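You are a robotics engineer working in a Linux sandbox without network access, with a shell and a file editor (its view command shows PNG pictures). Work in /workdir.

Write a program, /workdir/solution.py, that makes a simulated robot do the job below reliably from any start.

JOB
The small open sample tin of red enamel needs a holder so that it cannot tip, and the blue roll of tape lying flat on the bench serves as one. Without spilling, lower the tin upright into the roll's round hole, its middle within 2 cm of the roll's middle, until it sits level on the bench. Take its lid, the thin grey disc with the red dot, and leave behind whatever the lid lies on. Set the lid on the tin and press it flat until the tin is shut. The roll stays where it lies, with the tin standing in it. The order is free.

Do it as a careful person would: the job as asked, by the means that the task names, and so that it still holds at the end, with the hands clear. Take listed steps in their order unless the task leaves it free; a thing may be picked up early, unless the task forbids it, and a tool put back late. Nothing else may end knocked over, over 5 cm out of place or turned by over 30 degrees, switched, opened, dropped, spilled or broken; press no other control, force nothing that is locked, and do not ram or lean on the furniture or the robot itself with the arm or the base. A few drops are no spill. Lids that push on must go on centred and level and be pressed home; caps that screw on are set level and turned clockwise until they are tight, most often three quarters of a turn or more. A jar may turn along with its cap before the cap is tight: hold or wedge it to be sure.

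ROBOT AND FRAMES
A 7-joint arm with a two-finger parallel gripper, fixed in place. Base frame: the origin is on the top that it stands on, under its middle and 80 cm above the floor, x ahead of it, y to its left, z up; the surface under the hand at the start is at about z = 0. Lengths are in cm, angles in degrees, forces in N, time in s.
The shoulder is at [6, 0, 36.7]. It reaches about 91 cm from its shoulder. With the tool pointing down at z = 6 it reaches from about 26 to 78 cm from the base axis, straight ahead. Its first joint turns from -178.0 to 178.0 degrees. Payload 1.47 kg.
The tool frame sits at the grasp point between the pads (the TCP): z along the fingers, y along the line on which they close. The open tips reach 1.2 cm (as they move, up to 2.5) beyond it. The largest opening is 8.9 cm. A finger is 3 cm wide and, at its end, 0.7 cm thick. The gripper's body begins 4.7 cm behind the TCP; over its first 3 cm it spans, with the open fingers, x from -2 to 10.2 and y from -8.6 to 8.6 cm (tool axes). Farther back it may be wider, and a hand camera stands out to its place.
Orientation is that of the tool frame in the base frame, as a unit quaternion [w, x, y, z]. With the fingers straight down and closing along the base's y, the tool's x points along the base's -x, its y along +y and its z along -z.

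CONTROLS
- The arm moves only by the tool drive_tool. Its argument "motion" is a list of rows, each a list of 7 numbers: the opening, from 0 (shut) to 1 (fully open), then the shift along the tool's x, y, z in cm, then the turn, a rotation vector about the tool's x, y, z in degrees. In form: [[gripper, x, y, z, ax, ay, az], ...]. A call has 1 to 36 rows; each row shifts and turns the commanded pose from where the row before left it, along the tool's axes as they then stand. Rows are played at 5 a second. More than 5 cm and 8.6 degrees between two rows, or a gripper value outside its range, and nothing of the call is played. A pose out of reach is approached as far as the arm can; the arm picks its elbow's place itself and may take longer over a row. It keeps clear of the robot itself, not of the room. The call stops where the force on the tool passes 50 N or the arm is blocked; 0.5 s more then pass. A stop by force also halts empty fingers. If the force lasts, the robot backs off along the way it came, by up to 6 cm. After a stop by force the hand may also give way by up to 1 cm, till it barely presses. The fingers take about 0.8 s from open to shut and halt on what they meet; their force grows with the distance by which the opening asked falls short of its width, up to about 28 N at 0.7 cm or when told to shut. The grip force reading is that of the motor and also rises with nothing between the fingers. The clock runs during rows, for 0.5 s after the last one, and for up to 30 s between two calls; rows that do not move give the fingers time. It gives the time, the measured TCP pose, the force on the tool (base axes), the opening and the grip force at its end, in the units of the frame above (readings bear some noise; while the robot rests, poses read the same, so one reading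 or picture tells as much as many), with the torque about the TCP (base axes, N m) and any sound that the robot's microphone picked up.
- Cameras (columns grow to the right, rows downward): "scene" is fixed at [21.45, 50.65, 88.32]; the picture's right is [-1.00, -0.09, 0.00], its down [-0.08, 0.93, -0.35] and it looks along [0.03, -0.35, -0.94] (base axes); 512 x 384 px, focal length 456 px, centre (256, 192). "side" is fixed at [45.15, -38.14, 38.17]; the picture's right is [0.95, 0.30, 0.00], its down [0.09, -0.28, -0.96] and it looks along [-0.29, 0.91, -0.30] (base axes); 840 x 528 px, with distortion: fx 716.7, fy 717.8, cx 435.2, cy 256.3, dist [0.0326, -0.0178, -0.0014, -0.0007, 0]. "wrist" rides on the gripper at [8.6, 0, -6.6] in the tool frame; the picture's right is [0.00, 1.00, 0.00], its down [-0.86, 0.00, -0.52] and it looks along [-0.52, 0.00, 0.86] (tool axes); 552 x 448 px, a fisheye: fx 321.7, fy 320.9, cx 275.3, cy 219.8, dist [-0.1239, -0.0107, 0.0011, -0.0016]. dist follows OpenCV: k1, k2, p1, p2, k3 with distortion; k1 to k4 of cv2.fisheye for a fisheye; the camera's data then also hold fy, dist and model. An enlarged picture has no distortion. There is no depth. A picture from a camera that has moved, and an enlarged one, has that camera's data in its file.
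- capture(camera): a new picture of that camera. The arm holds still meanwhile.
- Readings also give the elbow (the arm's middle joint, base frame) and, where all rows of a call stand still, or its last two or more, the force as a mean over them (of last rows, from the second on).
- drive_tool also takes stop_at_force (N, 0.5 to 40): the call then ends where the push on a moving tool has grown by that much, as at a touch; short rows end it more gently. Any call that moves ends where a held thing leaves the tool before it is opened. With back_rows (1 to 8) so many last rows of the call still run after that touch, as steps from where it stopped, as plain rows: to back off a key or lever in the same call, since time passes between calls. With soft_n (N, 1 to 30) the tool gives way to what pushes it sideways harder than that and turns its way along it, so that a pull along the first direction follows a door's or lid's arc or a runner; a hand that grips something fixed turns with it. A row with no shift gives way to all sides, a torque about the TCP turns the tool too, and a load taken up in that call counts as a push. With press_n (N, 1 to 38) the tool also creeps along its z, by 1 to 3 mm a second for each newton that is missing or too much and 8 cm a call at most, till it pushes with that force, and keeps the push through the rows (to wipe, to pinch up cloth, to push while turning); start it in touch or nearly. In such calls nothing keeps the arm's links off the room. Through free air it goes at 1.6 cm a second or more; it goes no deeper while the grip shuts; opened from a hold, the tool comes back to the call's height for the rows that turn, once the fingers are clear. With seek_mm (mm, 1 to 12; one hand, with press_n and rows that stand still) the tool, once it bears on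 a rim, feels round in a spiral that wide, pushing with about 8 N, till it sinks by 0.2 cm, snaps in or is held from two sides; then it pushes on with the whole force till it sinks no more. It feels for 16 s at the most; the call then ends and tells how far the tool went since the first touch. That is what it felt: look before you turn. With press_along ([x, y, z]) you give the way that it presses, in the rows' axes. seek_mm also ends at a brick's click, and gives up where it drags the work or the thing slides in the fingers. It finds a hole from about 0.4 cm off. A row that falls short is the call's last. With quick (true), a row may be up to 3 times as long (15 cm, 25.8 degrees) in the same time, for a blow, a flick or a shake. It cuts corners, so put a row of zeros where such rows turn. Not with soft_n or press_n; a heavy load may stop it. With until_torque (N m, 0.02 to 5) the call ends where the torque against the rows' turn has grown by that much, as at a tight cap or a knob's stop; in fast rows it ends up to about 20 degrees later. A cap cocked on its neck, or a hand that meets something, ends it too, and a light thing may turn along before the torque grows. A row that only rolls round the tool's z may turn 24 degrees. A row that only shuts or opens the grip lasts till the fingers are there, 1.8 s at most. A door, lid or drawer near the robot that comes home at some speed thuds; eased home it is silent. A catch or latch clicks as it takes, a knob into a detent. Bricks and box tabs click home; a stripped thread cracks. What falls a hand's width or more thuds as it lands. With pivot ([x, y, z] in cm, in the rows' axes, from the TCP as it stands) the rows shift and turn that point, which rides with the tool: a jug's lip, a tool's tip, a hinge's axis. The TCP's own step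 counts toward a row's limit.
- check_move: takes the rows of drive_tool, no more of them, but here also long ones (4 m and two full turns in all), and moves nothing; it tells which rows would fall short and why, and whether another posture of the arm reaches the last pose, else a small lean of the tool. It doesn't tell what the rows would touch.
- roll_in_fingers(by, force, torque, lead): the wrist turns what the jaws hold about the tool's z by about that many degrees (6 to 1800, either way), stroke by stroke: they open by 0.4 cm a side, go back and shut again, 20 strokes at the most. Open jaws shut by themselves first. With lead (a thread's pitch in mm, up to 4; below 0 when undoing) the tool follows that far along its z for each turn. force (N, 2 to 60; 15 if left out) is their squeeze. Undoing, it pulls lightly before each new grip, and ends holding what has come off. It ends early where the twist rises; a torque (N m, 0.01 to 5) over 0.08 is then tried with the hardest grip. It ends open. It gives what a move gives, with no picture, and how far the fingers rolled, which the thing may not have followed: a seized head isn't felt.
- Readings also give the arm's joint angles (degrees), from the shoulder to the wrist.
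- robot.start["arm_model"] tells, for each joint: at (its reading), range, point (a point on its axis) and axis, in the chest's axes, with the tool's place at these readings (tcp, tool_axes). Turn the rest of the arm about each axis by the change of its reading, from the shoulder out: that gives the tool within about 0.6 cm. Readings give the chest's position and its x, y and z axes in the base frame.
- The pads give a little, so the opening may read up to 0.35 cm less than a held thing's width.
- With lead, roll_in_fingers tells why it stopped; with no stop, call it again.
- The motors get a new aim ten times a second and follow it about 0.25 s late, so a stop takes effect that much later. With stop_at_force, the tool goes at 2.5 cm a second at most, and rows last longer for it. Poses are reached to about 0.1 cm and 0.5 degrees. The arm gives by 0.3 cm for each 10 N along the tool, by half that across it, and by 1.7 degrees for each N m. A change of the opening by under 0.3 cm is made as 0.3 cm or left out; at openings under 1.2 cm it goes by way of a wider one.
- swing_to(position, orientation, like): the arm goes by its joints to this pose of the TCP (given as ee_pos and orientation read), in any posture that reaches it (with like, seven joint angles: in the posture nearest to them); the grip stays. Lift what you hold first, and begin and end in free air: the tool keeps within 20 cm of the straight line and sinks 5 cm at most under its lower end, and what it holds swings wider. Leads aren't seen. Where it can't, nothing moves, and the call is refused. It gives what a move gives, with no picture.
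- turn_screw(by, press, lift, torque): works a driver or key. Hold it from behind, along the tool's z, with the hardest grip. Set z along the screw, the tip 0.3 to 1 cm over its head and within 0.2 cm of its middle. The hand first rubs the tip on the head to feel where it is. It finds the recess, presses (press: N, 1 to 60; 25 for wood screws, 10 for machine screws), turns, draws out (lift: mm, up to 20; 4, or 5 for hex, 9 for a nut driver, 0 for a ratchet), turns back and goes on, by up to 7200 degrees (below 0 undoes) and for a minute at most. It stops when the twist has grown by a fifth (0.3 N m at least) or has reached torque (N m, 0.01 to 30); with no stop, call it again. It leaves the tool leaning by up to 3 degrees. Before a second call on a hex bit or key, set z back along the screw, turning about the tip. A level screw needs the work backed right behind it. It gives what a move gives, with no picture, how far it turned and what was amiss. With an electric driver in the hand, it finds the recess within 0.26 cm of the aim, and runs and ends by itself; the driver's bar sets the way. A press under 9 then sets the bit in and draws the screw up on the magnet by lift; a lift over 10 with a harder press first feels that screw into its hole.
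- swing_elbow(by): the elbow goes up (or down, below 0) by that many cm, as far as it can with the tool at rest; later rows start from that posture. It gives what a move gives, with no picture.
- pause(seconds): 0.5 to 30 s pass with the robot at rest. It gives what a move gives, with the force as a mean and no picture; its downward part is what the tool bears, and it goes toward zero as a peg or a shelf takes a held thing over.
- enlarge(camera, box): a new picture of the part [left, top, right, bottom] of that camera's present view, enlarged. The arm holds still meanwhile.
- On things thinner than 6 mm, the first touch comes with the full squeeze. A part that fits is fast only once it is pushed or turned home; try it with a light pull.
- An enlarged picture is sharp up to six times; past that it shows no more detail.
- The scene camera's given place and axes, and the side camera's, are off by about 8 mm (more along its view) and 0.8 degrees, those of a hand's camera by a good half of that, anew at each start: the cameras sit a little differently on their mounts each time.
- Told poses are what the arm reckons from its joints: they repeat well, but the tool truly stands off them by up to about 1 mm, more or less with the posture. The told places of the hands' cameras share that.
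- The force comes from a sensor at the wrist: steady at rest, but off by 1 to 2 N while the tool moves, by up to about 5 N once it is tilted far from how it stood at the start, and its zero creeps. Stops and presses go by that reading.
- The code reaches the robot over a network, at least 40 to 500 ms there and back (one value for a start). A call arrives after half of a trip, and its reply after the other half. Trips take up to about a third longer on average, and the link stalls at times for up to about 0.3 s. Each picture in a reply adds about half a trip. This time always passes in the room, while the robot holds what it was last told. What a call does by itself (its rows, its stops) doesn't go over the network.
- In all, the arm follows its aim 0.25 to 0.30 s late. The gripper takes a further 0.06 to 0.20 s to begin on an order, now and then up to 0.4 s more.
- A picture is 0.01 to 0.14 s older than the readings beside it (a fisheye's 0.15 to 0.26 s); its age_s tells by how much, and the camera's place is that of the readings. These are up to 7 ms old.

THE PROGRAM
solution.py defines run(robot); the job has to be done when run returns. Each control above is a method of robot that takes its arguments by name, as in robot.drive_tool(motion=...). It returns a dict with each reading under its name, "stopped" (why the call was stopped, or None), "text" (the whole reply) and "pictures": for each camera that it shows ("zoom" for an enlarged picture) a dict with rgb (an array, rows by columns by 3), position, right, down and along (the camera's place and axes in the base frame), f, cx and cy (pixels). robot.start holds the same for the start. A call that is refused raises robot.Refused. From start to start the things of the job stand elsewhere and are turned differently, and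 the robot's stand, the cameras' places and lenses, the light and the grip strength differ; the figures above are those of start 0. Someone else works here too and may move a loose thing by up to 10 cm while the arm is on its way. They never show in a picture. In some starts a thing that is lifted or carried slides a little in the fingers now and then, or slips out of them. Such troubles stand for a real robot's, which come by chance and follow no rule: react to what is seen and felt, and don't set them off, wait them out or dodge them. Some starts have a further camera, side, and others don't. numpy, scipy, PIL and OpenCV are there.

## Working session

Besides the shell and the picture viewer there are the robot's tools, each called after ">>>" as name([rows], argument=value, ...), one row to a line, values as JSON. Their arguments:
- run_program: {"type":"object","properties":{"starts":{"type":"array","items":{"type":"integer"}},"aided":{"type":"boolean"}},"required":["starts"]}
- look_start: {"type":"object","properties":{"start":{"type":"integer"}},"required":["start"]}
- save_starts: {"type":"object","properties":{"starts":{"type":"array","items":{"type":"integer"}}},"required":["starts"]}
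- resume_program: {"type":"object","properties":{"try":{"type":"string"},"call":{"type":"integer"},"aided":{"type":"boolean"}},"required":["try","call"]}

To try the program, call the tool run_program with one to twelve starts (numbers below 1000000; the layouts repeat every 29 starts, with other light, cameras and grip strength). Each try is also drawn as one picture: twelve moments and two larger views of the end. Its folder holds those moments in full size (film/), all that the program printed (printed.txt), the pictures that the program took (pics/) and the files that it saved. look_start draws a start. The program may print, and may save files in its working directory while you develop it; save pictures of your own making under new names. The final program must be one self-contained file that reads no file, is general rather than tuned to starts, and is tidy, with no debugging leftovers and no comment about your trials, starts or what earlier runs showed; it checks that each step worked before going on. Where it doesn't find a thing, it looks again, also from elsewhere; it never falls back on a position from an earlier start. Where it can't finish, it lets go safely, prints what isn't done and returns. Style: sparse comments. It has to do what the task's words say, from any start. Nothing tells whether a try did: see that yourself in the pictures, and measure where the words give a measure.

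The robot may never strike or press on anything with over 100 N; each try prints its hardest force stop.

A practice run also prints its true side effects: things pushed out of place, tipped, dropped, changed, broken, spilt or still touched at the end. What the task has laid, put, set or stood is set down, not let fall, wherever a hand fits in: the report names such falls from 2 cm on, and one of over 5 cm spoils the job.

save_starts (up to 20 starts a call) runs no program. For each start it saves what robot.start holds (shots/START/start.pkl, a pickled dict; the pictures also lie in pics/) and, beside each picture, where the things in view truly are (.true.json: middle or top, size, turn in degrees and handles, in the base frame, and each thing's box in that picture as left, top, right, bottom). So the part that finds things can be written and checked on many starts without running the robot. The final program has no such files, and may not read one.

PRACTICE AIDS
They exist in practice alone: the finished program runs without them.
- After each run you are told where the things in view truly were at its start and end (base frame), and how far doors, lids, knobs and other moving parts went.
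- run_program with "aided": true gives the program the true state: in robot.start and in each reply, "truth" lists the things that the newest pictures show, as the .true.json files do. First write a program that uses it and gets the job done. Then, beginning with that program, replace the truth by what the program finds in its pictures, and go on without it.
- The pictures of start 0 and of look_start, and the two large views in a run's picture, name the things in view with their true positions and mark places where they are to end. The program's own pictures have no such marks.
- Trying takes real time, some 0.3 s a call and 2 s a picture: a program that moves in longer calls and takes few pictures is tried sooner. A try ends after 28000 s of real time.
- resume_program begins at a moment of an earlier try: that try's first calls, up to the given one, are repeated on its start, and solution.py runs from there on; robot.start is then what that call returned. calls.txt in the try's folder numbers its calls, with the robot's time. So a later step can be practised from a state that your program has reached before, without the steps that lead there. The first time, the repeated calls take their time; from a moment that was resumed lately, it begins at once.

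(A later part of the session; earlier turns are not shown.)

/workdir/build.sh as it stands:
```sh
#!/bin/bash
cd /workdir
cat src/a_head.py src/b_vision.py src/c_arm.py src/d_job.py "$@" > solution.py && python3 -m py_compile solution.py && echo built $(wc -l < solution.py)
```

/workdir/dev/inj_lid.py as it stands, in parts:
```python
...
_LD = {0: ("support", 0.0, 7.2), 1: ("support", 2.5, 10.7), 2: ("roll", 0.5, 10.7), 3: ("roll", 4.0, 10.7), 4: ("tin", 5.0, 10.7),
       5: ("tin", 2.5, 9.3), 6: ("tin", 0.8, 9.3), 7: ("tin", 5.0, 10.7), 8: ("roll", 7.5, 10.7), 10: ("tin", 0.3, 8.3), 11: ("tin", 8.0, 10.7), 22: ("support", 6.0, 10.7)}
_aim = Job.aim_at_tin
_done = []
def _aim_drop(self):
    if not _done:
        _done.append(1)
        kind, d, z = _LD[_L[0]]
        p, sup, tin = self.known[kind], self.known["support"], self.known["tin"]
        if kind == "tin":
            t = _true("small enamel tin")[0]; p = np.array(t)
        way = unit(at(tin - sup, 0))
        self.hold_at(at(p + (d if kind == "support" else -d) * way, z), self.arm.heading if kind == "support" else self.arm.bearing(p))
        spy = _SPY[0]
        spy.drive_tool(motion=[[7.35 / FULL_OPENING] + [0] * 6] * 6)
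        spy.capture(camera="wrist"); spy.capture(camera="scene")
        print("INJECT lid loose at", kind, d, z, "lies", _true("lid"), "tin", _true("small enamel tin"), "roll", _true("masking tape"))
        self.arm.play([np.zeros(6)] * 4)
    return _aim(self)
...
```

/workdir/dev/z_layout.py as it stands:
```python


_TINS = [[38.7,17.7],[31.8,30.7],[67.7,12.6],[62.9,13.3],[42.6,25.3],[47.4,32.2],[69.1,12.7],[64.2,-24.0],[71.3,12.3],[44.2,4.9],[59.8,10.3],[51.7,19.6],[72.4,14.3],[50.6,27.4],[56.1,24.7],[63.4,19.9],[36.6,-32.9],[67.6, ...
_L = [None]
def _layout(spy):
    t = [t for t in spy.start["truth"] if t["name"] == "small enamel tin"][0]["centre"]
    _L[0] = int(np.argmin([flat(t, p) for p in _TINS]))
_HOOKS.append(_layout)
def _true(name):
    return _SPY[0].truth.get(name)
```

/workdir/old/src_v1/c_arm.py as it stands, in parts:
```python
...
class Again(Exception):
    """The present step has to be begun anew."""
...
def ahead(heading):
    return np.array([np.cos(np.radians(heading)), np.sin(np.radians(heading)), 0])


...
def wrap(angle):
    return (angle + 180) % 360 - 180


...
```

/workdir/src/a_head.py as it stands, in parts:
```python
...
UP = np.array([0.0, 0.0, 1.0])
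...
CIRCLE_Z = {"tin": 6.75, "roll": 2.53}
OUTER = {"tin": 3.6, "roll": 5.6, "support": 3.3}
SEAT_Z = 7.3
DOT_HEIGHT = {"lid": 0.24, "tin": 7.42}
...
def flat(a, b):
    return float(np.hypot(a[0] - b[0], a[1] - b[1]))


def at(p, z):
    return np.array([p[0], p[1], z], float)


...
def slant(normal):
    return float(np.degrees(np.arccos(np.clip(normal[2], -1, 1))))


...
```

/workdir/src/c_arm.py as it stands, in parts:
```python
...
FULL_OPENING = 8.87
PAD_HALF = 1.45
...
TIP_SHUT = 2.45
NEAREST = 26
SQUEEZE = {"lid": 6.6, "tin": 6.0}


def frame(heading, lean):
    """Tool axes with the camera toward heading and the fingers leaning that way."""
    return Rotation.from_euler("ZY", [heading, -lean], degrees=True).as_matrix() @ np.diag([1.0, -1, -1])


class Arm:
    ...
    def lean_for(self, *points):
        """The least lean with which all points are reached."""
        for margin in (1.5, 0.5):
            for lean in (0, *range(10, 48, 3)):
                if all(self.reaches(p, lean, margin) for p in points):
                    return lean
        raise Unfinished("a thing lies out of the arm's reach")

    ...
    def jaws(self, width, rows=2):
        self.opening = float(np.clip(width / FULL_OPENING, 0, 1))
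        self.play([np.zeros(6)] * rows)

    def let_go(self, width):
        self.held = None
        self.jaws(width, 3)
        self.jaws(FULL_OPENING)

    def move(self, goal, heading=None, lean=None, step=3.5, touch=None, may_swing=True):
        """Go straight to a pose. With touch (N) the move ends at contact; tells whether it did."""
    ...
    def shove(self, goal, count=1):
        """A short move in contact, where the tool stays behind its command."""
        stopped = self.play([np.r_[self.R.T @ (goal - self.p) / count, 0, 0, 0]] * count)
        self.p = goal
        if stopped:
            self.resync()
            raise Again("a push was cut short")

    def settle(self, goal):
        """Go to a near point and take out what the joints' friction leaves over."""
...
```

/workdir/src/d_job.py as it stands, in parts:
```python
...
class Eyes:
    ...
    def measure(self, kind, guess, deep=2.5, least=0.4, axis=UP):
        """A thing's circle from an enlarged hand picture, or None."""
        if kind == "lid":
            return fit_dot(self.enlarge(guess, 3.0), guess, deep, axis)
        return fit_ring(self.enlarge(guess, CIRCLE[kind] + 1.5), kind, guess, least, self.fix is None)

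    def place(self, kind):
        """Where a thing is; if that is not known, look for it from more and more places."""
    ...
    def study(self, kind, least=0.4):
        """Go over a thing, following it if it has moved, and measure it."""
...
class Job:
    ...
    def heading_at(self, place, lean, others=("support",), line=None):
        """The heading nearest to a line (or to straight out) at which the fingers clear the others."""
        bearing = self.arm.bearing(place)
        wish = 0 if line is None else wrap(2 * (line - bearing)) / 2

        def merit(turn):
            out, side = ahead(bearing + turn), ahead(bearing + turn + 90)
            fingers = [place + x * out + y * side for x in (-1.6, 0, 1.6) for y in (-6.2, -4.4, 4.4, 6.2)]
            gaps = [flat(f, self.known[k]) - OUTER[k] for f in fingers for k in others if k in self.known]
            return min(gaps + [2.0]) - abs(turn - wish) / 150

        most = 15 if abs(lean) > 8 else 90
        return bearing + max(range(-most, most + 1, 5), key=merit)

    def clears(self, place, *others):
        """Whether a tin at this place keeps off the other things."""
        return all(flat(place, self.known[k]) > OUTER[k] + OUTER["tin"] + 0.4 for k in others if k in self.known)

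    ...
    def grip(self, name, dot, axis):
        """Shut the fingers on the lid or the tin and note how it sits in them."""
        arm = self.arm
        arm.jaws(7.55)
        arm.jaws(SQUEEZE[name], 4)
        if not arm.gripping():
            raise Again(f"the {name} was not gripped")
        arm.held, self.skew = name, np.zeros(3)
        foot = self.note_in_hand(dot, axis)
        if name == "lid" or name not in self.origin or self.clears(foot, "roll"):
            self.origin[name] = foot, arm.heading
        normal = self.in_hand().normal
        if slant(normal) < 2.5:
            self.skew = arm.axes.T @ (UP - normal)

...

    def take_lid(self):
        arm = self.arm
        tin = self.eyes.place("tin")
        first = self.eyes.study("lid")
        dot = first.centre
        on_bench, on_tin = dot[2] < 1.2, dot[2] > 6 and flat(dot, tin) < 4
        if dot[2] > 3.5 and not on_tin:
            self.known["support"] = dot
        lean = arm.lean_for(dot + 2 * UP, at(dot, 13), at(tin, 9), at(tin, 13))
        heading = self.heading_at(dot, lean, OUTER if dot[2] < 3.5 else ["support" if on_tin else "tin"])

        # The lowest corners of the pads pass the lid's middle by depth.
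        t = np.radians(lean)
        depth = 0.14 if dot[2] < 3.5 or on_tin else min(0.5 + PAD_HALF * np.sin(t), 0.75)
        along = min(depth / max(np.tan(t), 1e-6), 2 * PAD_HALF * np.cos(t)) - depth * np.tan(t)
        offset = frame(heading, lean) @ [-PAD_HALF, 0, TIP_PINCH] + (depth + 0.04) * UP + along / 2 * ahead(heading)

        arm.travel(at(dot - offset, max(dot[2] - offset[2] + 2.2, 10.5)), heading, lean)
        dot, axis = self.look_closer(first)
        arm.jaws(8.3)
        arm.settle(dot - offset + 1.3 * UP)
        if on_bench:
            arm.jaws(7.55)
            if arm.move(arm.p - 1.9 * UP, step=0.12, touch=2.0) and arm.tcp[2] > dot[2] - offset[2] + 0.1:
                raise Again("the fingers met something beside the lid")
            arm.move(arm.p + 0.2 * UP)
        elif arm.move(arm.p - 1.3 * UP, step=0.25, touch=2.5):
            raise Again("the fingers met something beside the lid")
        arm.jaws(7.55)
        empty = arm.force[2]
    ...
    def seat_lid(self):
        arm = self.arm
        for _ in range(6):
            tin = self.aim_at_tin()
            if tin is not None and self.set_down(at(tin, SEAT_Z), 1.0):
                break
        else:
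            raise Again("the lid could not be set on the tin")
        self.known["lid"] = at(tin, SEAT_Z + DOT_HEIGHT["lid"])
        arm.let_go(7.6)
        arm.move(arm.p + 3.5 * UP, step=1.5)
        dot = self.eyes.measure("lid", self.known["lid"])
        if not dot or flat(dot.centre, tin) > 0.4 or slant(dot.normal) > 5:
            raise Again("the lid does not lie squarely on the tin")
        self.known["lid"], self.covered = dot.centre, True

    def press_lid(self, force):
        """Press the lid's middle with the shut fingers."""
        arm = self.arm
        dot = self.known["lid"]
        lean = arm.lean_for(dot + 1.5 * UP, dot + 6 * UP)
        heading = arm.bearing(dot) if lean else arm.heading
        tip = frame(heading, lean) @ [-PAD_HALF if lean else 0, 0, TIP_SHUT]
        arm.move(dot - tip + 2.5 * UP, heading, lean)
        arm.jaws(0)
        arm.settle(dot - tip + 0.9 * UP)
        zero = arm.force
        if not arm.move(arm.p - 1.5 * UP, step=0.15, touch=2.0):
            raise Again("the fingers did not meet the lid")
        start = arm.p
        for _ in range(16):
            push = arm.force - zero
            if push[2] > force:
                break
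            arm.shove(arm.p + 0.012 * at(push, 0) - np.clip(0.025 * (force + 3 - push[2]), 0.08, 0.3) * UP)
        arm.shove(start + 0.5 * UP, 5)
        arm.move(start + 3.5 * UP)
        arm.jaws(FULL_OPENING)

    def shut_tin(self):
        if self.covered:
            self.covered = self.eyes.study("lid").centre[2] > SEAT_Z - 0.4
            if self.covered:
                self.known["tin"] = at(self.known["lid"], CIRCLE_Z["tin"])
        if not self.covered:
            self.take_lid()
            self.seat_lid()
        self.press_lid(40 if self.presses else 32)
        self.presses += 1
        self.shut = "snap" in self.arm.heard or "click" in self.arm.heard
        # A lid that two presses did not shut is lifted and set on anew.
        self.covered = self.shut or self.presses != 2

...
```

View /workdir/dev/m.png

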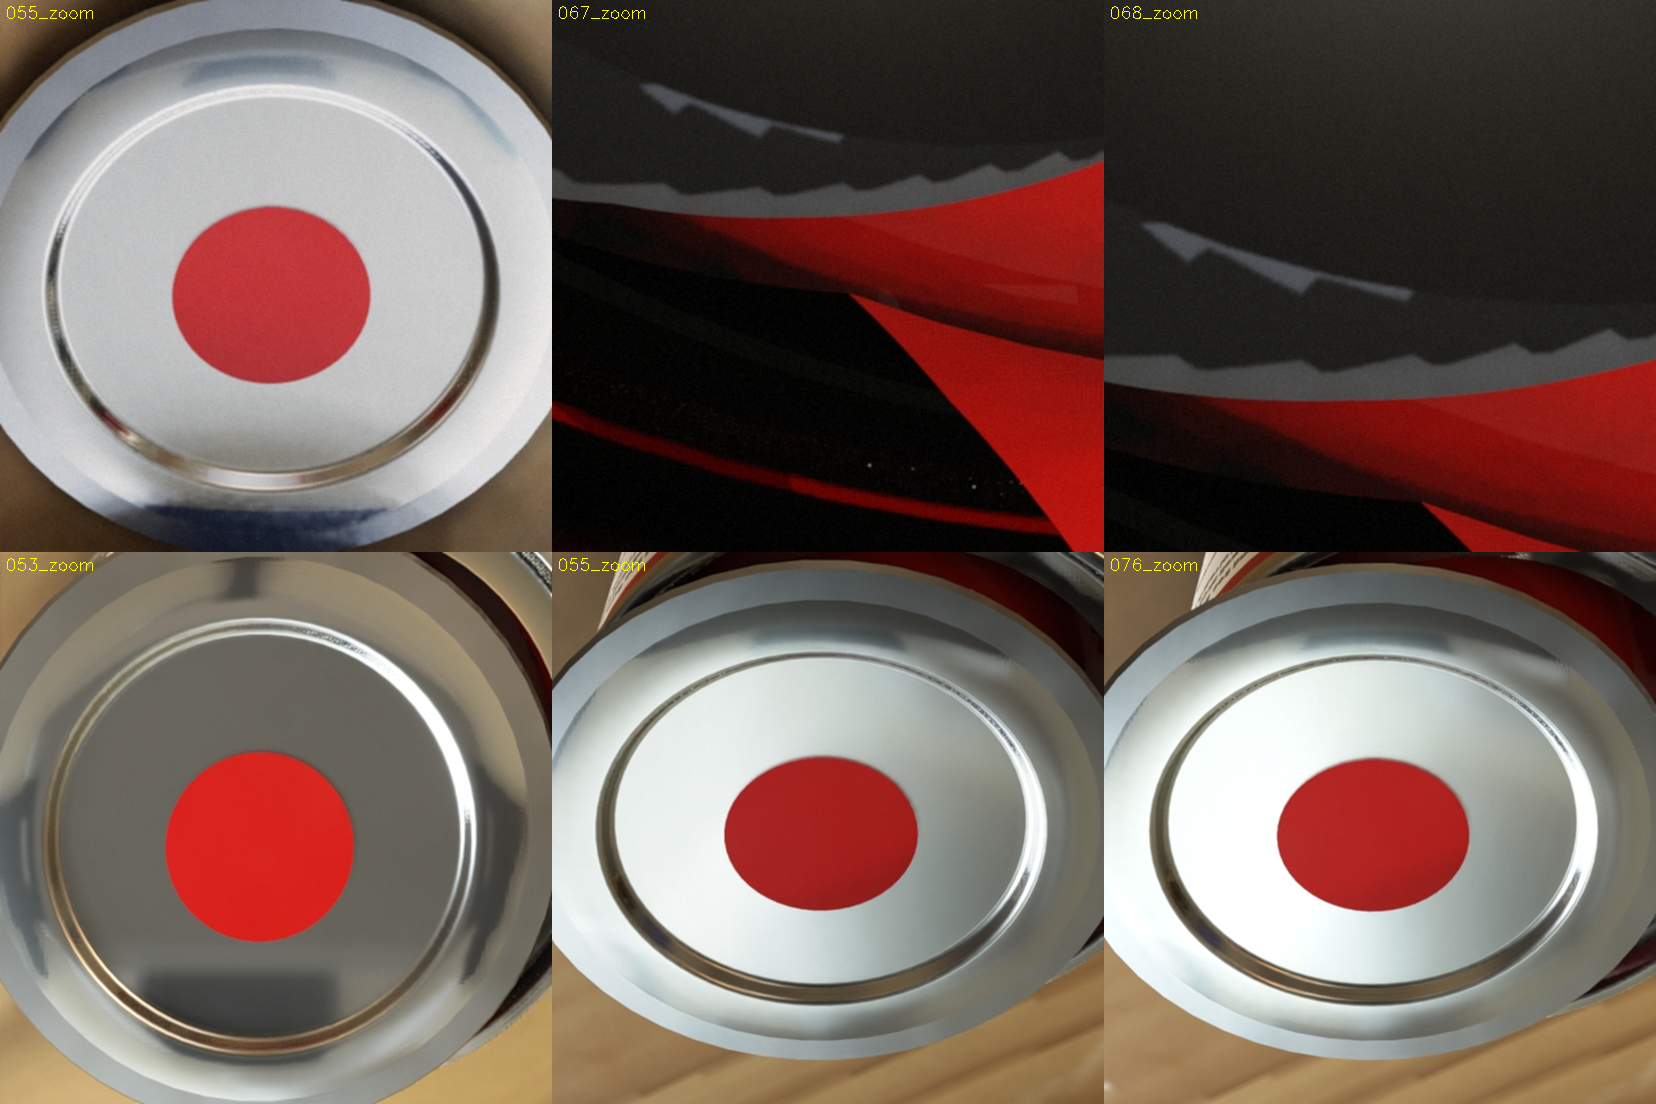

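```bash
cd /workdir && cp -r src old/src_v5 && python3 - <<'EOF'
def sub(old, new, path='src/d_job.py'):
    s = open(path).read()
    assert s.count(old) == 1, (path, old, s.count(old))
    open(path, 'w').write(s.replace(old, new))
sub('''        """The heading nearest to a line (or to straight out) at which the fingers clear the others."""
        bearing = self.arm.bearing(place)
        wish = 0 if line is None else wrap(2 * (line - bearing)) / 2

        def merit(turn):
            out, side = ahead(bearing + turn), ahead(bearing + turn + 90)
            fingers = [place + x * out + y * side for x in (-1.6, 0, 1.6) for y in (-6.2, -4.4, 4.4, 6.2)]
            gaps = [flat(f, self.known[k]) - OUTER[k] for f in fingers for k in others if k in self.known]
            return min(gaps + [2.0]) - abs(turn - wish) / 150
''', '''        """The heading nearest to a line (or to straight out) at which the hand clears the others."""
        bearing = self.arm.bearing(place)
        wish = 0 if line is None else wrap(2 * (line - bearing)) / 2

        def merit(turn):
            out, side = ahead(bearing + turn), ahead(bearing + turn + 90)
            gaps = [flat(place + x * out + y * side, self.known[k]) - OUTER[k] for k in others if k in self.known
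                    for x, y in FINGERS + BODY * int(self.known[k][2] > place[2] + 4.5)]
            return min(gaps + [2.0]) - abs(turn - wish) / 150
''')
sub('''SQUEEZE = {"lid": 6.6, "tin": 6.0}
''', '''SQUEEZE = {"lid": 6.6, "tin": 6.0}

# Outline of the open hand from above (toward the camera, across); its body rides higher than its fingers.
FINGERS = [(x, y) for x in (-1.6, 0, 1.6) for y in (-6.2, -4.4, 4.4, 6.2)]
BODY = [(0, -8), (0, 8), (5, 0), (9, 0)]
''', 'src/c_arm.py')
sub('''        if name == "lid" or name not in self.origin or self.clears(foot, "roll"):
''', '''        if name not in self.origin or (slant(axis) < 5 and self.clears(foot, "roll")):
''')
sub('''    def take_lid(self):
        arm = self.arm
        tin = self.eyes.place("tin")
        first = self.eyes.study("lid")
        dot = first.centre
        on_bench''', '''    def take_lid(self, first):
        arm = self.arm
        tin, dot = self.known["tin"], first.centre
        on_bench''')
sub('''        arm.settle(dot - offset + 1.3 * UP)
        if on_bench:''', '''        if dot[2] < 3.5 and arm.move(dot - offset + 1.3 * UP, step=0.5, touch=3.0):
            raise Again("the fingers met something beside the lid")
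        arm.settle(dot - offset + 1.3 * UP)
        if on_bench:''')
s = open('src/d_job.py').read()
a, b = s.index('        self.known["lid"] = at(tin, SEAT_Z + DOT_HEIGHT["lid"])'), s.index('        start = arm.p\n        for _ in range(16):')
s = s[:a] + '''        self.known["tin"] = tin
        arm.let_go(7.6)
        arm.move(arm.p + 3.5 * UP, step=1.5)
        self.check_seat()

    def check_seat(self):
        tin = self.known["tin"]
        self.known["lid"] = at(tin, SEAT_Z + DOT_HEIGHT["lid"])
        dot = self.eyes.measure("lid", self.known["lid"])
        if not dot or flat(dot.centre, tin) > 0.4 or slant(dot.normal) > 5:
            raise Again("the lid does not lie squarely on the tin")
        self.known["lid"], self.covered = dot.centre, True

    def touch_lid(self):
        """Lay the shut fingers on the lid's middle; returns the force that was read before the touch."""
        arm = self.arm
        dot = self.known["lid"]
        lean = arm.lean_for(dot + 1.5 * UP, dot + 6 * UP)
        heading = arm.bearing(dot) if lean else arm.heading
        tip = frame(heading, lean) @ [-PAD_HALF if lean else 0, 0, TIP_SHUT]
        arm.move(dot - tip + 2.5 * UP, heading, lean)
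        arm.jaws(0)
        arm.settle(dot - tip + 0.9 * UP)
        zero = arm.force
        if not arm.move(arm.p - 1.5 * UP, step=0.15, touch=2.0):
            raise Again("the fingers did not meet the lid")
        return zero

    def slide_lid(self):
        """Draw a lid that lies off-centre on the tin to its middle."""
        arm = self.arm
        self.touch_lid()
        arm.shove(arm.p - 0.03 * UP + at(self.known["tin"] - self.known["lid"], 0), 10)
        arm.move(arm.p + 3.5 * UP, step=1.0)
        arm.jaws(FULL_OPENING)
        self.check_seat()

    def press_lid(self, force):
        arm = self.arm
        zero = self.touch_lid()
''' + s[b:]
a, b = s.index('    def shut_tin(self):'), s.index('        self.press_lid(40 if')
s = s[:a] + '''    def shut_tin(self):
        tin = self.eyes.place("tin")
        lid = self.eyes.study("lid")
        high = lid.centre[2] > SEAT_Z - 0.4
        self.covered = self.covered and high
        if self.covered:
            self.known["tin"] = at(lid.centre, CIRCLE_Z["tin"])
        elif high and flat(lid.centre, tin) < 3 and self.presses != 2:
            self.slide_lid()
        else:
            self.take_lid(lid)
            self.seat_lid()
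''' + s[b:]
open('src/d_job.py', 'w').write(s)
EOF
sed -i 's/^_LD = {0.*/_LD = {0: ("tin", 1.5, 9.3), 1: ("tin", 0.5, 8.5), 2: ("roll", 0.5, 10.7), 3: ("tin", 9.0, 10.7), 4: ("tin", 8.5, 10.7),/; s/7: ("tin", 5.0, 10.7)/7: ("tin", 1.2, 9.3)/; s/22: ("support", 6.0, 10.7)/22: ("support", 9.5, 10.7)/' dev/inj_lid.py
sed -i 's/^def _aim_drop(self):/def _aim_drop(self):\n    if not _done and _LD[_L[0]][0] == "tin" and _LD[_L[0]][1] < 5:\n        _aim(self)/' dev/inj_lid.py
cat dev/inj_lid.py; ./build.sh dev/z_debug.py dev/z_layout.py dev/inj_lid.py
```

```text
# layout -> (thing, distance short of it, foot height)
_LD = {0: ("tin", 1.5, 9.3), 1: ("tin", 0.5, 8.5), 2: ("roll", 0.5, 10.7), 3: ("tin", 9.0, 10.7), 4: ("tin", 8.5, 10.7),
       5: ("tin", 2.5, 9.3), 6: ("tin", 0.8, 9.3), 7: ("tin", 1.2, 9.3), 8: ("roll", 7.5, 10.7), 10: ("tin", 0.3, 8.3), 11: ("tin", 8.0, 10.7), 22: ("support", 9.5, 10.7)}
_aim = Job.aim_at_tin
_done = []
def _aim_drop(self):
    if not _done and _LD[_L[0]][0] == "tin" and _LD[_L[0]][1] < 5:
        _aim(self)
    if not _done:
        _done.append(1)
        kind, d, z = _LD[_L[0]]
        p, sup, tin = self.known[kind], self.known["support"], self.known["tin"]
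        if kind == "tin":
            t = _true("small enamel tin")[0]; p = np.array(t)
        way = unit(at(tin - sup, 0))
        self.hold_at(at(p + (d if kind == "support" else -d) * way, z), self.arm.heading if kind == "support" else self.arm.bearing(p))
        spy = _SPY[0]
        spy.drive_tool(motion=[[7.35 / FULL_OPENING] + [0] * 6] * 6)
        spy.capture(camera="wrist"); spy.capture(camera="scene")
        print("INJECT lid loose at", kind, d, z, "lies", _true("lid"), "tin", _true("small enamel tin"), "roll", _true("masking tape"))
        self.arm.play([np.zeros(6)] * 4)
    return _aim(self)
Job.aim_at_tin = _aim_drop
built 1066
```

>>> run_program(starts=[145,146,148,149,150,151,152,153,156,167], aided=true)

```text
start 145: the program ran to its end; ended at 298 s after 210 calls; force stops 0; side effects: none; picture: runs/019_start145/film.png
truly, at the start (base frame, cm): small enamel tin middle [38.7, 17.7, 3.6], turned 118.0 degrees; paint bench middle [28.3, -14.1, -40.0], turned 135.0 degrees; lid middle [22.6, 48.1, 6.4], turned 135.0 degrees; dial middle [22.6, 48.1, 4.8], turned to 0.0 degrees (shut 0.0, open 355.0); kitchen timer middle [22.6, 48.1, 1.7], turned 135.0 degrees; masking tape middle [42.6, 35.8, 1.3], turned 135.0 degrees
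truly, at the end (base frame, cm): small enamel tin middle [42.5, 35.8, 3.6], turned 118.0 degrees; paint bench middle [28.3, -14.1, -40.0], turned 135.0 degrees; lid middle [42.5, 35.8, 7.3], turned 90.0 degrees; masking tape middle [42.6, 35.8, 1.3], turned 135.0 degrees; dial middle [22.6, 48.1, 4.8], turned to 0.0 degrees (shut 0.0, open 355.0); kitchen timer middle [22.6, 48.1, 1.7], turned 135.0 degrees
truly, parts that move: dial turns from 0 (shut) to 355 (open) degrees: 0 at the start, 0 to 0 on the way, 0 at the end
INJECT lid loose at tin 1.5 9.3 lies ([38.1, 19.1, 7.3], 0) tin ([38.7, 17.7, 3.6], 0) roll ([42.6, 35.8, 1.3], 0)
Beginning the step again: the lid slipped out of the fingers.
Beginning the step again: the lid does not lie squarely on the tin.
Beginning the step again: the lid does not lie squarely on the tin.
Beginning the step again: the lid does not lie squarely on the tin.
Done: the tin is shut and stands in the roll.

start 146: the program ran to its end; ended at 249 s after 184 calls; force stops 0; side effects: none; picture: runs/019_start146/film.png
truly, at the start (base frame, cm): small enamel tin middle [31.8, 30.7, 3.6], turned 33.0 degrees; paint bench middle [28.3, -14.1, -40.0], turned 135.0 degrees; masking tape middle [50.7, 34.0, 1.3], turned 135.0 degrees; lid middle [22.6, 48.1, 6.4], turned 135.0 degrees; dial middle [22.6, 48.1, 4.8], turned to 0.0 degrees (shut 0.0, open 355.0); kitchen timer middle [22.6, 48.1, 1.7], turned 135.0 degrees
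truly, at the end (base frame, cm): small enamel tin middle [31.9, 30.7, 3.6], turned 32.0 degrees; paint bench middle [28.3, -14.1, -40.0], turned 135.0 degrees; lid middle [32.0, 31.0, 7.5], turned 106.0 degrees; dial middle [22.6, 48.1, 4.8], turned to 0.0 degrees (shut 0.0, open 355.0); masking tape middle [50.7, 34.0, 1.3], turned 135.0 degrees; kitchen timer middle [22.6, 48.1, 1.7], turned 135.0 degrees; spray cup middle [34.5, -12.3, 6.0], turned 135.0 degrees
truly, parts that move: dial turns from 0 (shut) to 355 (open) degrees: 0 at the start, 0 to 0 on the way, 0 at the end
INJECT lid loose at tin 0.5 8.5 lies ([31.4, 31.0, 7.3], 0) tin ([31.8, 30.7, 3.6], 0) roll ([50.7, 34.0, 1.3], 0)
Beginning the step again: the lid slipped out of the fingers.
Beginning the step again: the lid was not gripped.
Beginning the step again: the lid was not gripped.
Beginning the step again: the lid was not gripped.
   # 147 jaws<grip<take_lid 201.8 stopped in row 3: the held thing left the tool; the commanded pose is  {}
Beginning the step again: the lid was not gripped.
Beginning the step again: the lid was not gripped.
Giving up: the lid was not gripped.
Not done: the lid was not heard to snap shut.
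Not done: the tin was not seen standing in the roll.

start 148: the program ran to its end; ended at 178 s after 123 calls; force stops 0; side effects: none; picture: runs/019_start148/film.png
truly, at the start (base frame, cm): small enamel tin middle [62.9, 13.3, 3.6], turned -143.0 degrees; paint bench middle [28.3, -14.1, -40.0], turned 135.0 degrees; spray cup middle [34.5, -12.3, 6.0], turned 135.0 degrees; water bottle cap middle [47.6, -22.2, 0.6], turned 135.0 degrees; masking tape middle [43.5, 22.4, 1.3], turned 135.0 degrees
truly, at the end (base frame, cm): small enamel tin middle [43.5, 22.3, 3.6], turned -145.0 degrees; paint bench middle [28.3, -14.1, -40.0], turned 135.0 degrees; lid middle [43.5, 22.3, 7.3], turned 85.0 degrees; masking tape middle [43.5, 22.4, 1.3], turned 135.0 degrees; dial middle [22.6, 48.1, 4.8], turned to 0.0 degrees (shut 0.0, open 355.0); spray cup middle [34.5, -12.3, 6.0], turned 135.0 degrees; kitchen timer middle [22.6, 48.1, 1.7], turned 135.0 degrees
truly, parts that move: dial turns from 0 (shut) to 355 (open) degrees: 0 at the start, 0 to 0 on the way, 0 at the end
INJECT lid loose at tin 9.0 10.7 lies ([55.9, 18.9, 0.2], 0) tin ([62.9, 13.3, 3.6], 0) roll ([43.5, 22.4, 1.3], 0)
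Beginning the step again: the lid slipped out of the fingers.
Done: the tin is shut and stands in the roll.

start 149: the program ran to its end; ended at 180 s after 120 calls; force stops 0; side effects: none; picture: runs/019_start149/film.png
truly, at the start (base frame, cm): small enamel tin middle [42.6, 25.3, 3.6], turned -96.0 degrees; paint bench middle [28.3, -14.1, -40.0], turned 135.0 degrees; spray cup middle [34.5, -12.3, 6.0], turned 135.0 degrees; masking tape middle [25.9, 32.3, 1.3], turned 135.0 degrees; water bottle cap middle [47.6, -22.2, 0.6], turned 135.0 degrees
truly, at the end (base frame, cm): small enamel tin middle [25.8, 32.2, 3.6], turned -97.0 degrees; paint bench middle [28.3, -14.1, -40.0], turned 135.0 degrees; lid middle [25.8, 32.3, 7.4], turned 144.0 degrees; masking tape middle [25.9, 32.3, 1.3], turned 135.0 degrees; dial middle [22.6, 48.1, 4.8], turned to 0.0 degrees (shut 0.0, open 355.0); kitchen timer middle [22.6, 48.1, 1.7], turned 135.0 degrees; bare batten middle [-10.2, 46.4, 0.9], turned -137.0 degrees; spray cup middle [34.5, -12.3, 6.0], turned 135.0 degrees
truly, parts that move: dial turns from 0 (shut) to 355 (open) degrees: 0 at the start, 0 to 0 on the way, 0 at the end
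   # 33 seat_lid 56.8  {'heard': 'thud'}
INJECT lid loose at tin 8.5 10.7 lies ([36.9, 31.6, 0.2], 0) tin ([42.6, 25.3, 3.6], 0) roll ([25.9, 32.3, 1.3], 0)
Beginning the step again: the lid slipped out of the fingers.
Done: the tin is shut and stands in the roll.

start 150: the program ran to its end; ended at 233 s after 131 calls; force stops 0; side effects: none; picture: runs/019_start150/film.png
truly, at the start (base frame, cm): small enamel tin middle [47.4, 32.2, 3.6], turned 166.0 degrees; paint bench middle [28.3, -21.2, -40.0], turned 135.0 degrees; lid middle [22.6, 41.0, 6.4], turned 135.0 degrees; dial middle [22.6, 41.0, 4.8], turned to 0.0 degrees (shut 0.0, open 355.0); kitchen timer middle [22.6, 41.0, 1.7], turned 135.0 degrees; masking tape middle [31.9, 24.3, 1.3], turned 135.0 degrees
truly, at the end (base frame, cm): small enamel tin middle [47.4, 32.2, 3.6], turned 166.0 degrees; paint bench middle [28.3, -21.2, -40.0], turned 135.0 degrees; lid middle [46.9, 32.3, 7.3], turned 104.0 degrees; masking tape middle [31.9, 24.3, 1.3], turned 135.0 degrees; dial middle [22.6, 41.0, 4.8], turned to 0.0 degrees (shut 0.0, open 355.0); kitchen timer middle [22.6, 41.0, 1.7], turned 135.0 degrees
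truly, parts that move: dial turns from 0 (shut) to 355 (open) degrees: 0 at the start, 0 to 0 on the way, 0 at the end
INJECT lid loose at tin 2.5 9.3 lies ([44.9, 33.3, 7.3], 0) tin ([47.4, 32.2, 3.6], 0) roll ([31.9, 24.3, 1.3], 0)
Beginning the step again: the lid slipped out of the fingers.
Beginning the step again: the lid does not lie squarely on the tin.
Beginning the step again: the lid does not lie squarely on the tin.
Beginning the step again: the lid does not lie squarely on the tin.
Beginning the step again: the lid does not lie squarely on the tin.
Beginning the step again: the lid does not lie squarely on the tin.
Giving up: the lid does not lie squarely on the tin.
Not done: the lid was not heard to snap shut.
Not done: the tin was not seen standing in the roll.

start 151: the program ran to its end; ended at 295 s after 168 calls; force stops 0; side effects: none; picture: runs/019_start151/film.png
truly, at the start (base frame, cm): small enamel tin middle [69.1, 12.7, 3.6], turned 30.0 degrees; paint bench middle [28.3, -14.1, -40.0], turned 135.0 degrees; spray cup middle [34.5, -12.3, 6.0], turned 135.0 degrees; water bottle cap middle [47.6, -22.2, 0.6], turned 135.0 degrees; paint can key middle [45.0, -35.7, 0.3], turned 174.0 degrees; stir stick middle [38.8, -40.8, 0.2], turned 125.0 degrees; dust sheet middle [19.4, -23.0, 0.0], its own corners [[91.6, -38.5, 0.0], [3.9, 49.1, 0.0], [-52.7, -7.4, 0.0], [35.0, -95.1, 0.0]], 100% lying open
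truly, at the end (base frame, cm): small enamel tin middle [31.6, 40.5, 3.6], turned 32.0 degrees; paint bench middle [28.3, -14.1, -40.0], turned 135.0 degrees; lid middle [31.6, 40.5, 7.3], turned 76.0 degrees; masking tape middle [31.6, 40.5, 1.3], turned 135.0 degrees; dial middle [22.6, 48.1, 4.8], turned to 0.0 degrees (shut 0.0, open 355.0); kitchen timer middle [22.6, 48.1, 1.7], turned 135.0 degrees; bare batten middle [-9.1, 47.4, 0.9], turned -137.0 degrees
truly, parts that move: dial turns from 0 (shut) to 355 (open) degrees: 0 at the start, 0 to 0 on the way, 0 at the end
INJECT lid loose at tin 0.8 9.3 lies ([68.6, 13.2, 7.3], 0) tin ([69.1, 12.7, 3.6], 0) roll ([31.6, 40.5, 1.3], 0)
Beginning the step again: the lid slipped out of the fingers.
Beginning the step again: the lid does not lie squarely on the tin.
Beginning the step again: the lid does not lie squarely on the tin.
Beginning the step again: the lid does not lie squarely on the tin.
Beginning the step again: the lid does not lie squarely on the tin.
Done: the tin is shut and stands in the roll.

start 152: the program ran to its end; ended at 208 s after 135 calls; force stops 0; side effects: none; picture: runs/019_start152/film.png
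truly, at the start (base frame, cm): small enamel tin middle [64.2, -24.0, 3.6], turned -101.0 degrees; paint bench middle [35.0, 15.0, -40.0], turned 0.0 degrees; spray cup middle [31.9, 9.3, 6.0], turned 0.0 degrees
truly, at the end (base frame, cm): small enamel tin middle [64.2, -24.0, 3.6], turned -101.0 degrees; paint bench middle [35.0, 15.0, -40.0], turned 0.0 degrees; lid middle [64.5, -24.1, 7.3], turned -6.0 degrees; dial middle [83.0, -25.0, 4.8], turned to 0.0 degrees (shut 0.0, open 355.0); kitchen timer middle [83.0, -25.0, 1.7], turned 0.0 degrees; masking tape middle [81.6, -14.2, 1.3], turned 0.0 degrees
truly, parts that move: dial turns from 0 (shut) to 355 (open) degrees: 0 at the start, 0 to 0 on the way, 0 at the end
INJECT lid loose at tin 1.2 9.3 lies ([65.4, -24.1, 7.3], 0) tin ([64.2, -24.0, 3.6], 0) roll ([81.6, -14.2, 1.3], 0)
Beginning the step again: the lid slipped out of the fingers.
Beginning the step again: the lid does not lie squarely on the tin.
Beginning the step again: the lid does not lie squarely on the tin.
Beginning the step again: the lid does not lie squarely on the tin.
Beginning the step again: the lid does not lie squarely on the tin.
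Beginning the step again: the lid does not lie squarely on the tin.
Giving up: the lid does not lie squarely on the tin.
Not done: the lid was not heard to snap shut.
Not done: the tin was not seen standing in the roll.

start 153: the program ran to its end; ended at 297 s after 175 calls; force stops 0; side effects: none; picture: runs/019_start153/film.png
truly, at the start (base frame, cm): small enamel tin middle [71.3, 12.3, 3.6], turned -158.0 degrees; paint bench middle [28.3, -14.1, -40.0], turned 135.0 degrees; spray cup middle [34.5, -12.3, 6.0], turned 135.0 degrees; water bottle cap middle [47.6, -22.2, 0.6], turned 135.0 degrees; paint can key middle [45.0, -35.7, 0.3], turned 174.0 degrees; dust sheet middle [19.4, -23.0, 0.0], its own corners [[91.6, -38.5, 0.0], [3.9, 49.1, 0.0], [-52.7, -7.4, 0.0], [35.0, -95.1, 0.0]], 100% lying open; stir stick middle [38.8, -40.8, 0.2], turned 125.0 degrees
truly, at the end (base frame, cm): small enamel tin middle [44.1, 24.7, 3.6], turned -160.0 degrees; paint bench middle [28.3, -14.1, -40.0], turned 135.0 degrees; lid middle [44.1, 24.7, 7.3], turned 134.0 degrees; masking tape middle [44.1, 24.7, 1.3], turned 136.0 degrees; dial middle [22.6, 48.1, 4.8], turned to 0.0 degrees (shut 0.0, open 355.0); kitchen timer middle [22.6, 48.1, 1.7], turned 135.0 degrees; spray cup middle [34.5, -12.3, 6.0], turned 135.0 degrees
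truly, parts that move: dial turns from 0 (shut) to 355 (open) degrees: 0 at the start, 0 to 0 on the way, 0 at the end
   # 32 seat_lid 60.1  {'heard': 'thud'}
INJECT lid loose at roll 7.5 10.7 lies ([37.7, 29.3, 1.6], 26) tin ([71.3, 12.3, 3.6], 0) roll ([44.0, 24.9, 1.3], 0)
Beginning the step again: the lid slipped out of the fingers.
   # 59 move<take_lid 95.1 stopped in row 3: the held thing left the tool; the commanded pose is  {}
Beginning the step again: the lid slipped out of the fingers.
   # 87 move<move<level<set_down<seat_lid 145.9  {'out of reach, approached as far as the arm can': 'row 4 (row 4: the arm is stretched; short by 0.7
Beginning the step again: a move fell short.
Done: the tin is shut and stands in the roll.

start 156: the program ran to its end; ended at 206 s after 117 calls; force stops 0; side effects: none; picture: runs/019_start156/film.png
truly, at the start (base frame, cm): small enamel tin middle [51.7, 19.6, 3.6], turned 61.0 degrees; paint bench middle [28.3, -14.1, -40.0], turned 135.0 degrees; masking tape middle [38.1, 33.2, 1.3], turned 135.0 degrees; spray cup middle [34.5, -12.3, 6.0], turned 135.0 degrees; water bottle cap middle [47.6, -22.2, 0.6], turned 135.0 degrees
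truly, at the end (base frame, cm): small enamel tin middle [38.0, 33.2, 3.6], turned 64.0 degrees; paint bench middle [28.3, -14.1, -40.0], turned 135.0 degrees; lid middle [38.0, 33.2, 7.3], turned 4.0 degrees; masking tape middle [38.1, 33.2, 1.3], turned 135.0 degrees; dial middle [22.6, 48.1, 4.8], turned to 0.0 degrees (shut 0.0, open 355.0); kitchen timer middle [22.6, 48.1, 1.7], turned 135.0 degrees; spray cup middle [34.5, -12.3, 6.0], turned 135.0 degrees
truly, parts that move: dial turns from 0 (shut) to 355 (open) degrees: 0 at the start, 0 to 0 on the way, 0 at the end
INJECT lid loose at tin 8.0 10.7 lies ([44.2, 24.4, 0.2], 0) tin ([51.7, 19.6, 3.6], 0) roll ([38.1, 33.2, 1.3], 0)
Beginning the step again: the lid slipped out of the fingers.
Done: the tin is shut and stands in the roll.

start 167: the program ran to its end; ended at 284 s after 217 calls; force stops 0; side effects: none; picture: runs/019_start167/film.png
truly, at the start (base frame, cm): small enamel tin middle [59.4, -28.1, 3.6], turned -20.0 degrees; paint bench middle [35.0, 15.0, -40.0], turned 0.0 degrees; spray cup middle [31.9, 9.3, 6.0], turned 0.0 degrees; dust sheet middle [35.0, 27.5, 0.0], its own corners [[-27.0, -12.5, 0.0], [97.0, -12.5, 0.0], [97.0, 67.5, 0.0], [-27.0, 67.5, 0.0]], 100% lying open; water bottle cap middle [15.6, 7.0, 0.6], turned 0.0 degrees; masking tape middle [72.2, -15.8, 1.3], turned 0.0 degrees
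truly, at the end (base frame, cm): small enamel tin middle [59.7, -27.4, 3.6], turned -17.0 degrees; paint bench middle [35.0, 15.0, -40.0], turned 0.0 degrees; lid middle [59.5, -27.7, 7.3], turned 6.0 degrees; masking tape middle [72.2, -15.8, 1.3], turned 0.0 degrees; dial middle [83.0, -25.0, 4.8], turned to 0.0 degrees (shut 0.0, open 355.0); kitchen timer middle [83.0, -25.0, 1.7], turned 0.0 degrees
truly, parts that move: dial turns from 0 (shut) to 355 (open) degrees: 0 at the start, 0 to 0 on the way, 0 at the end
   # 31 seat_lid 52.6  {'heard': 'thud'}
INJECT lid loose at support 9.5 10.7 lies ([73.6, -26.0, 0.2], 0) tin ([59.4, -28.1, 3.6], 0) roll ([72.2, -15.8, 1.3], 0)
Beginning the step again: the lid slipped out of the fingers.
   # 64 move<settle<set_down<seat_lid 96.5 stopped in row 4: the held thing left the tool; the commanded pose is  {}
Beginning the step again: the lid slipped out of the fingers.
Beginning the step again: the lid was not gripped.
Beginning the step again: the lid was not gripped.
Beginning the step again: the lid was not gripped.
Beginning the step again: the lid was not gripped.
Beginning the step again: the lid was not gripped.
Giving up: the lid was not gripped.
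Not done: the lid was not heard to snap shut.
Not done: the tin was not seen standing in the roll.
```

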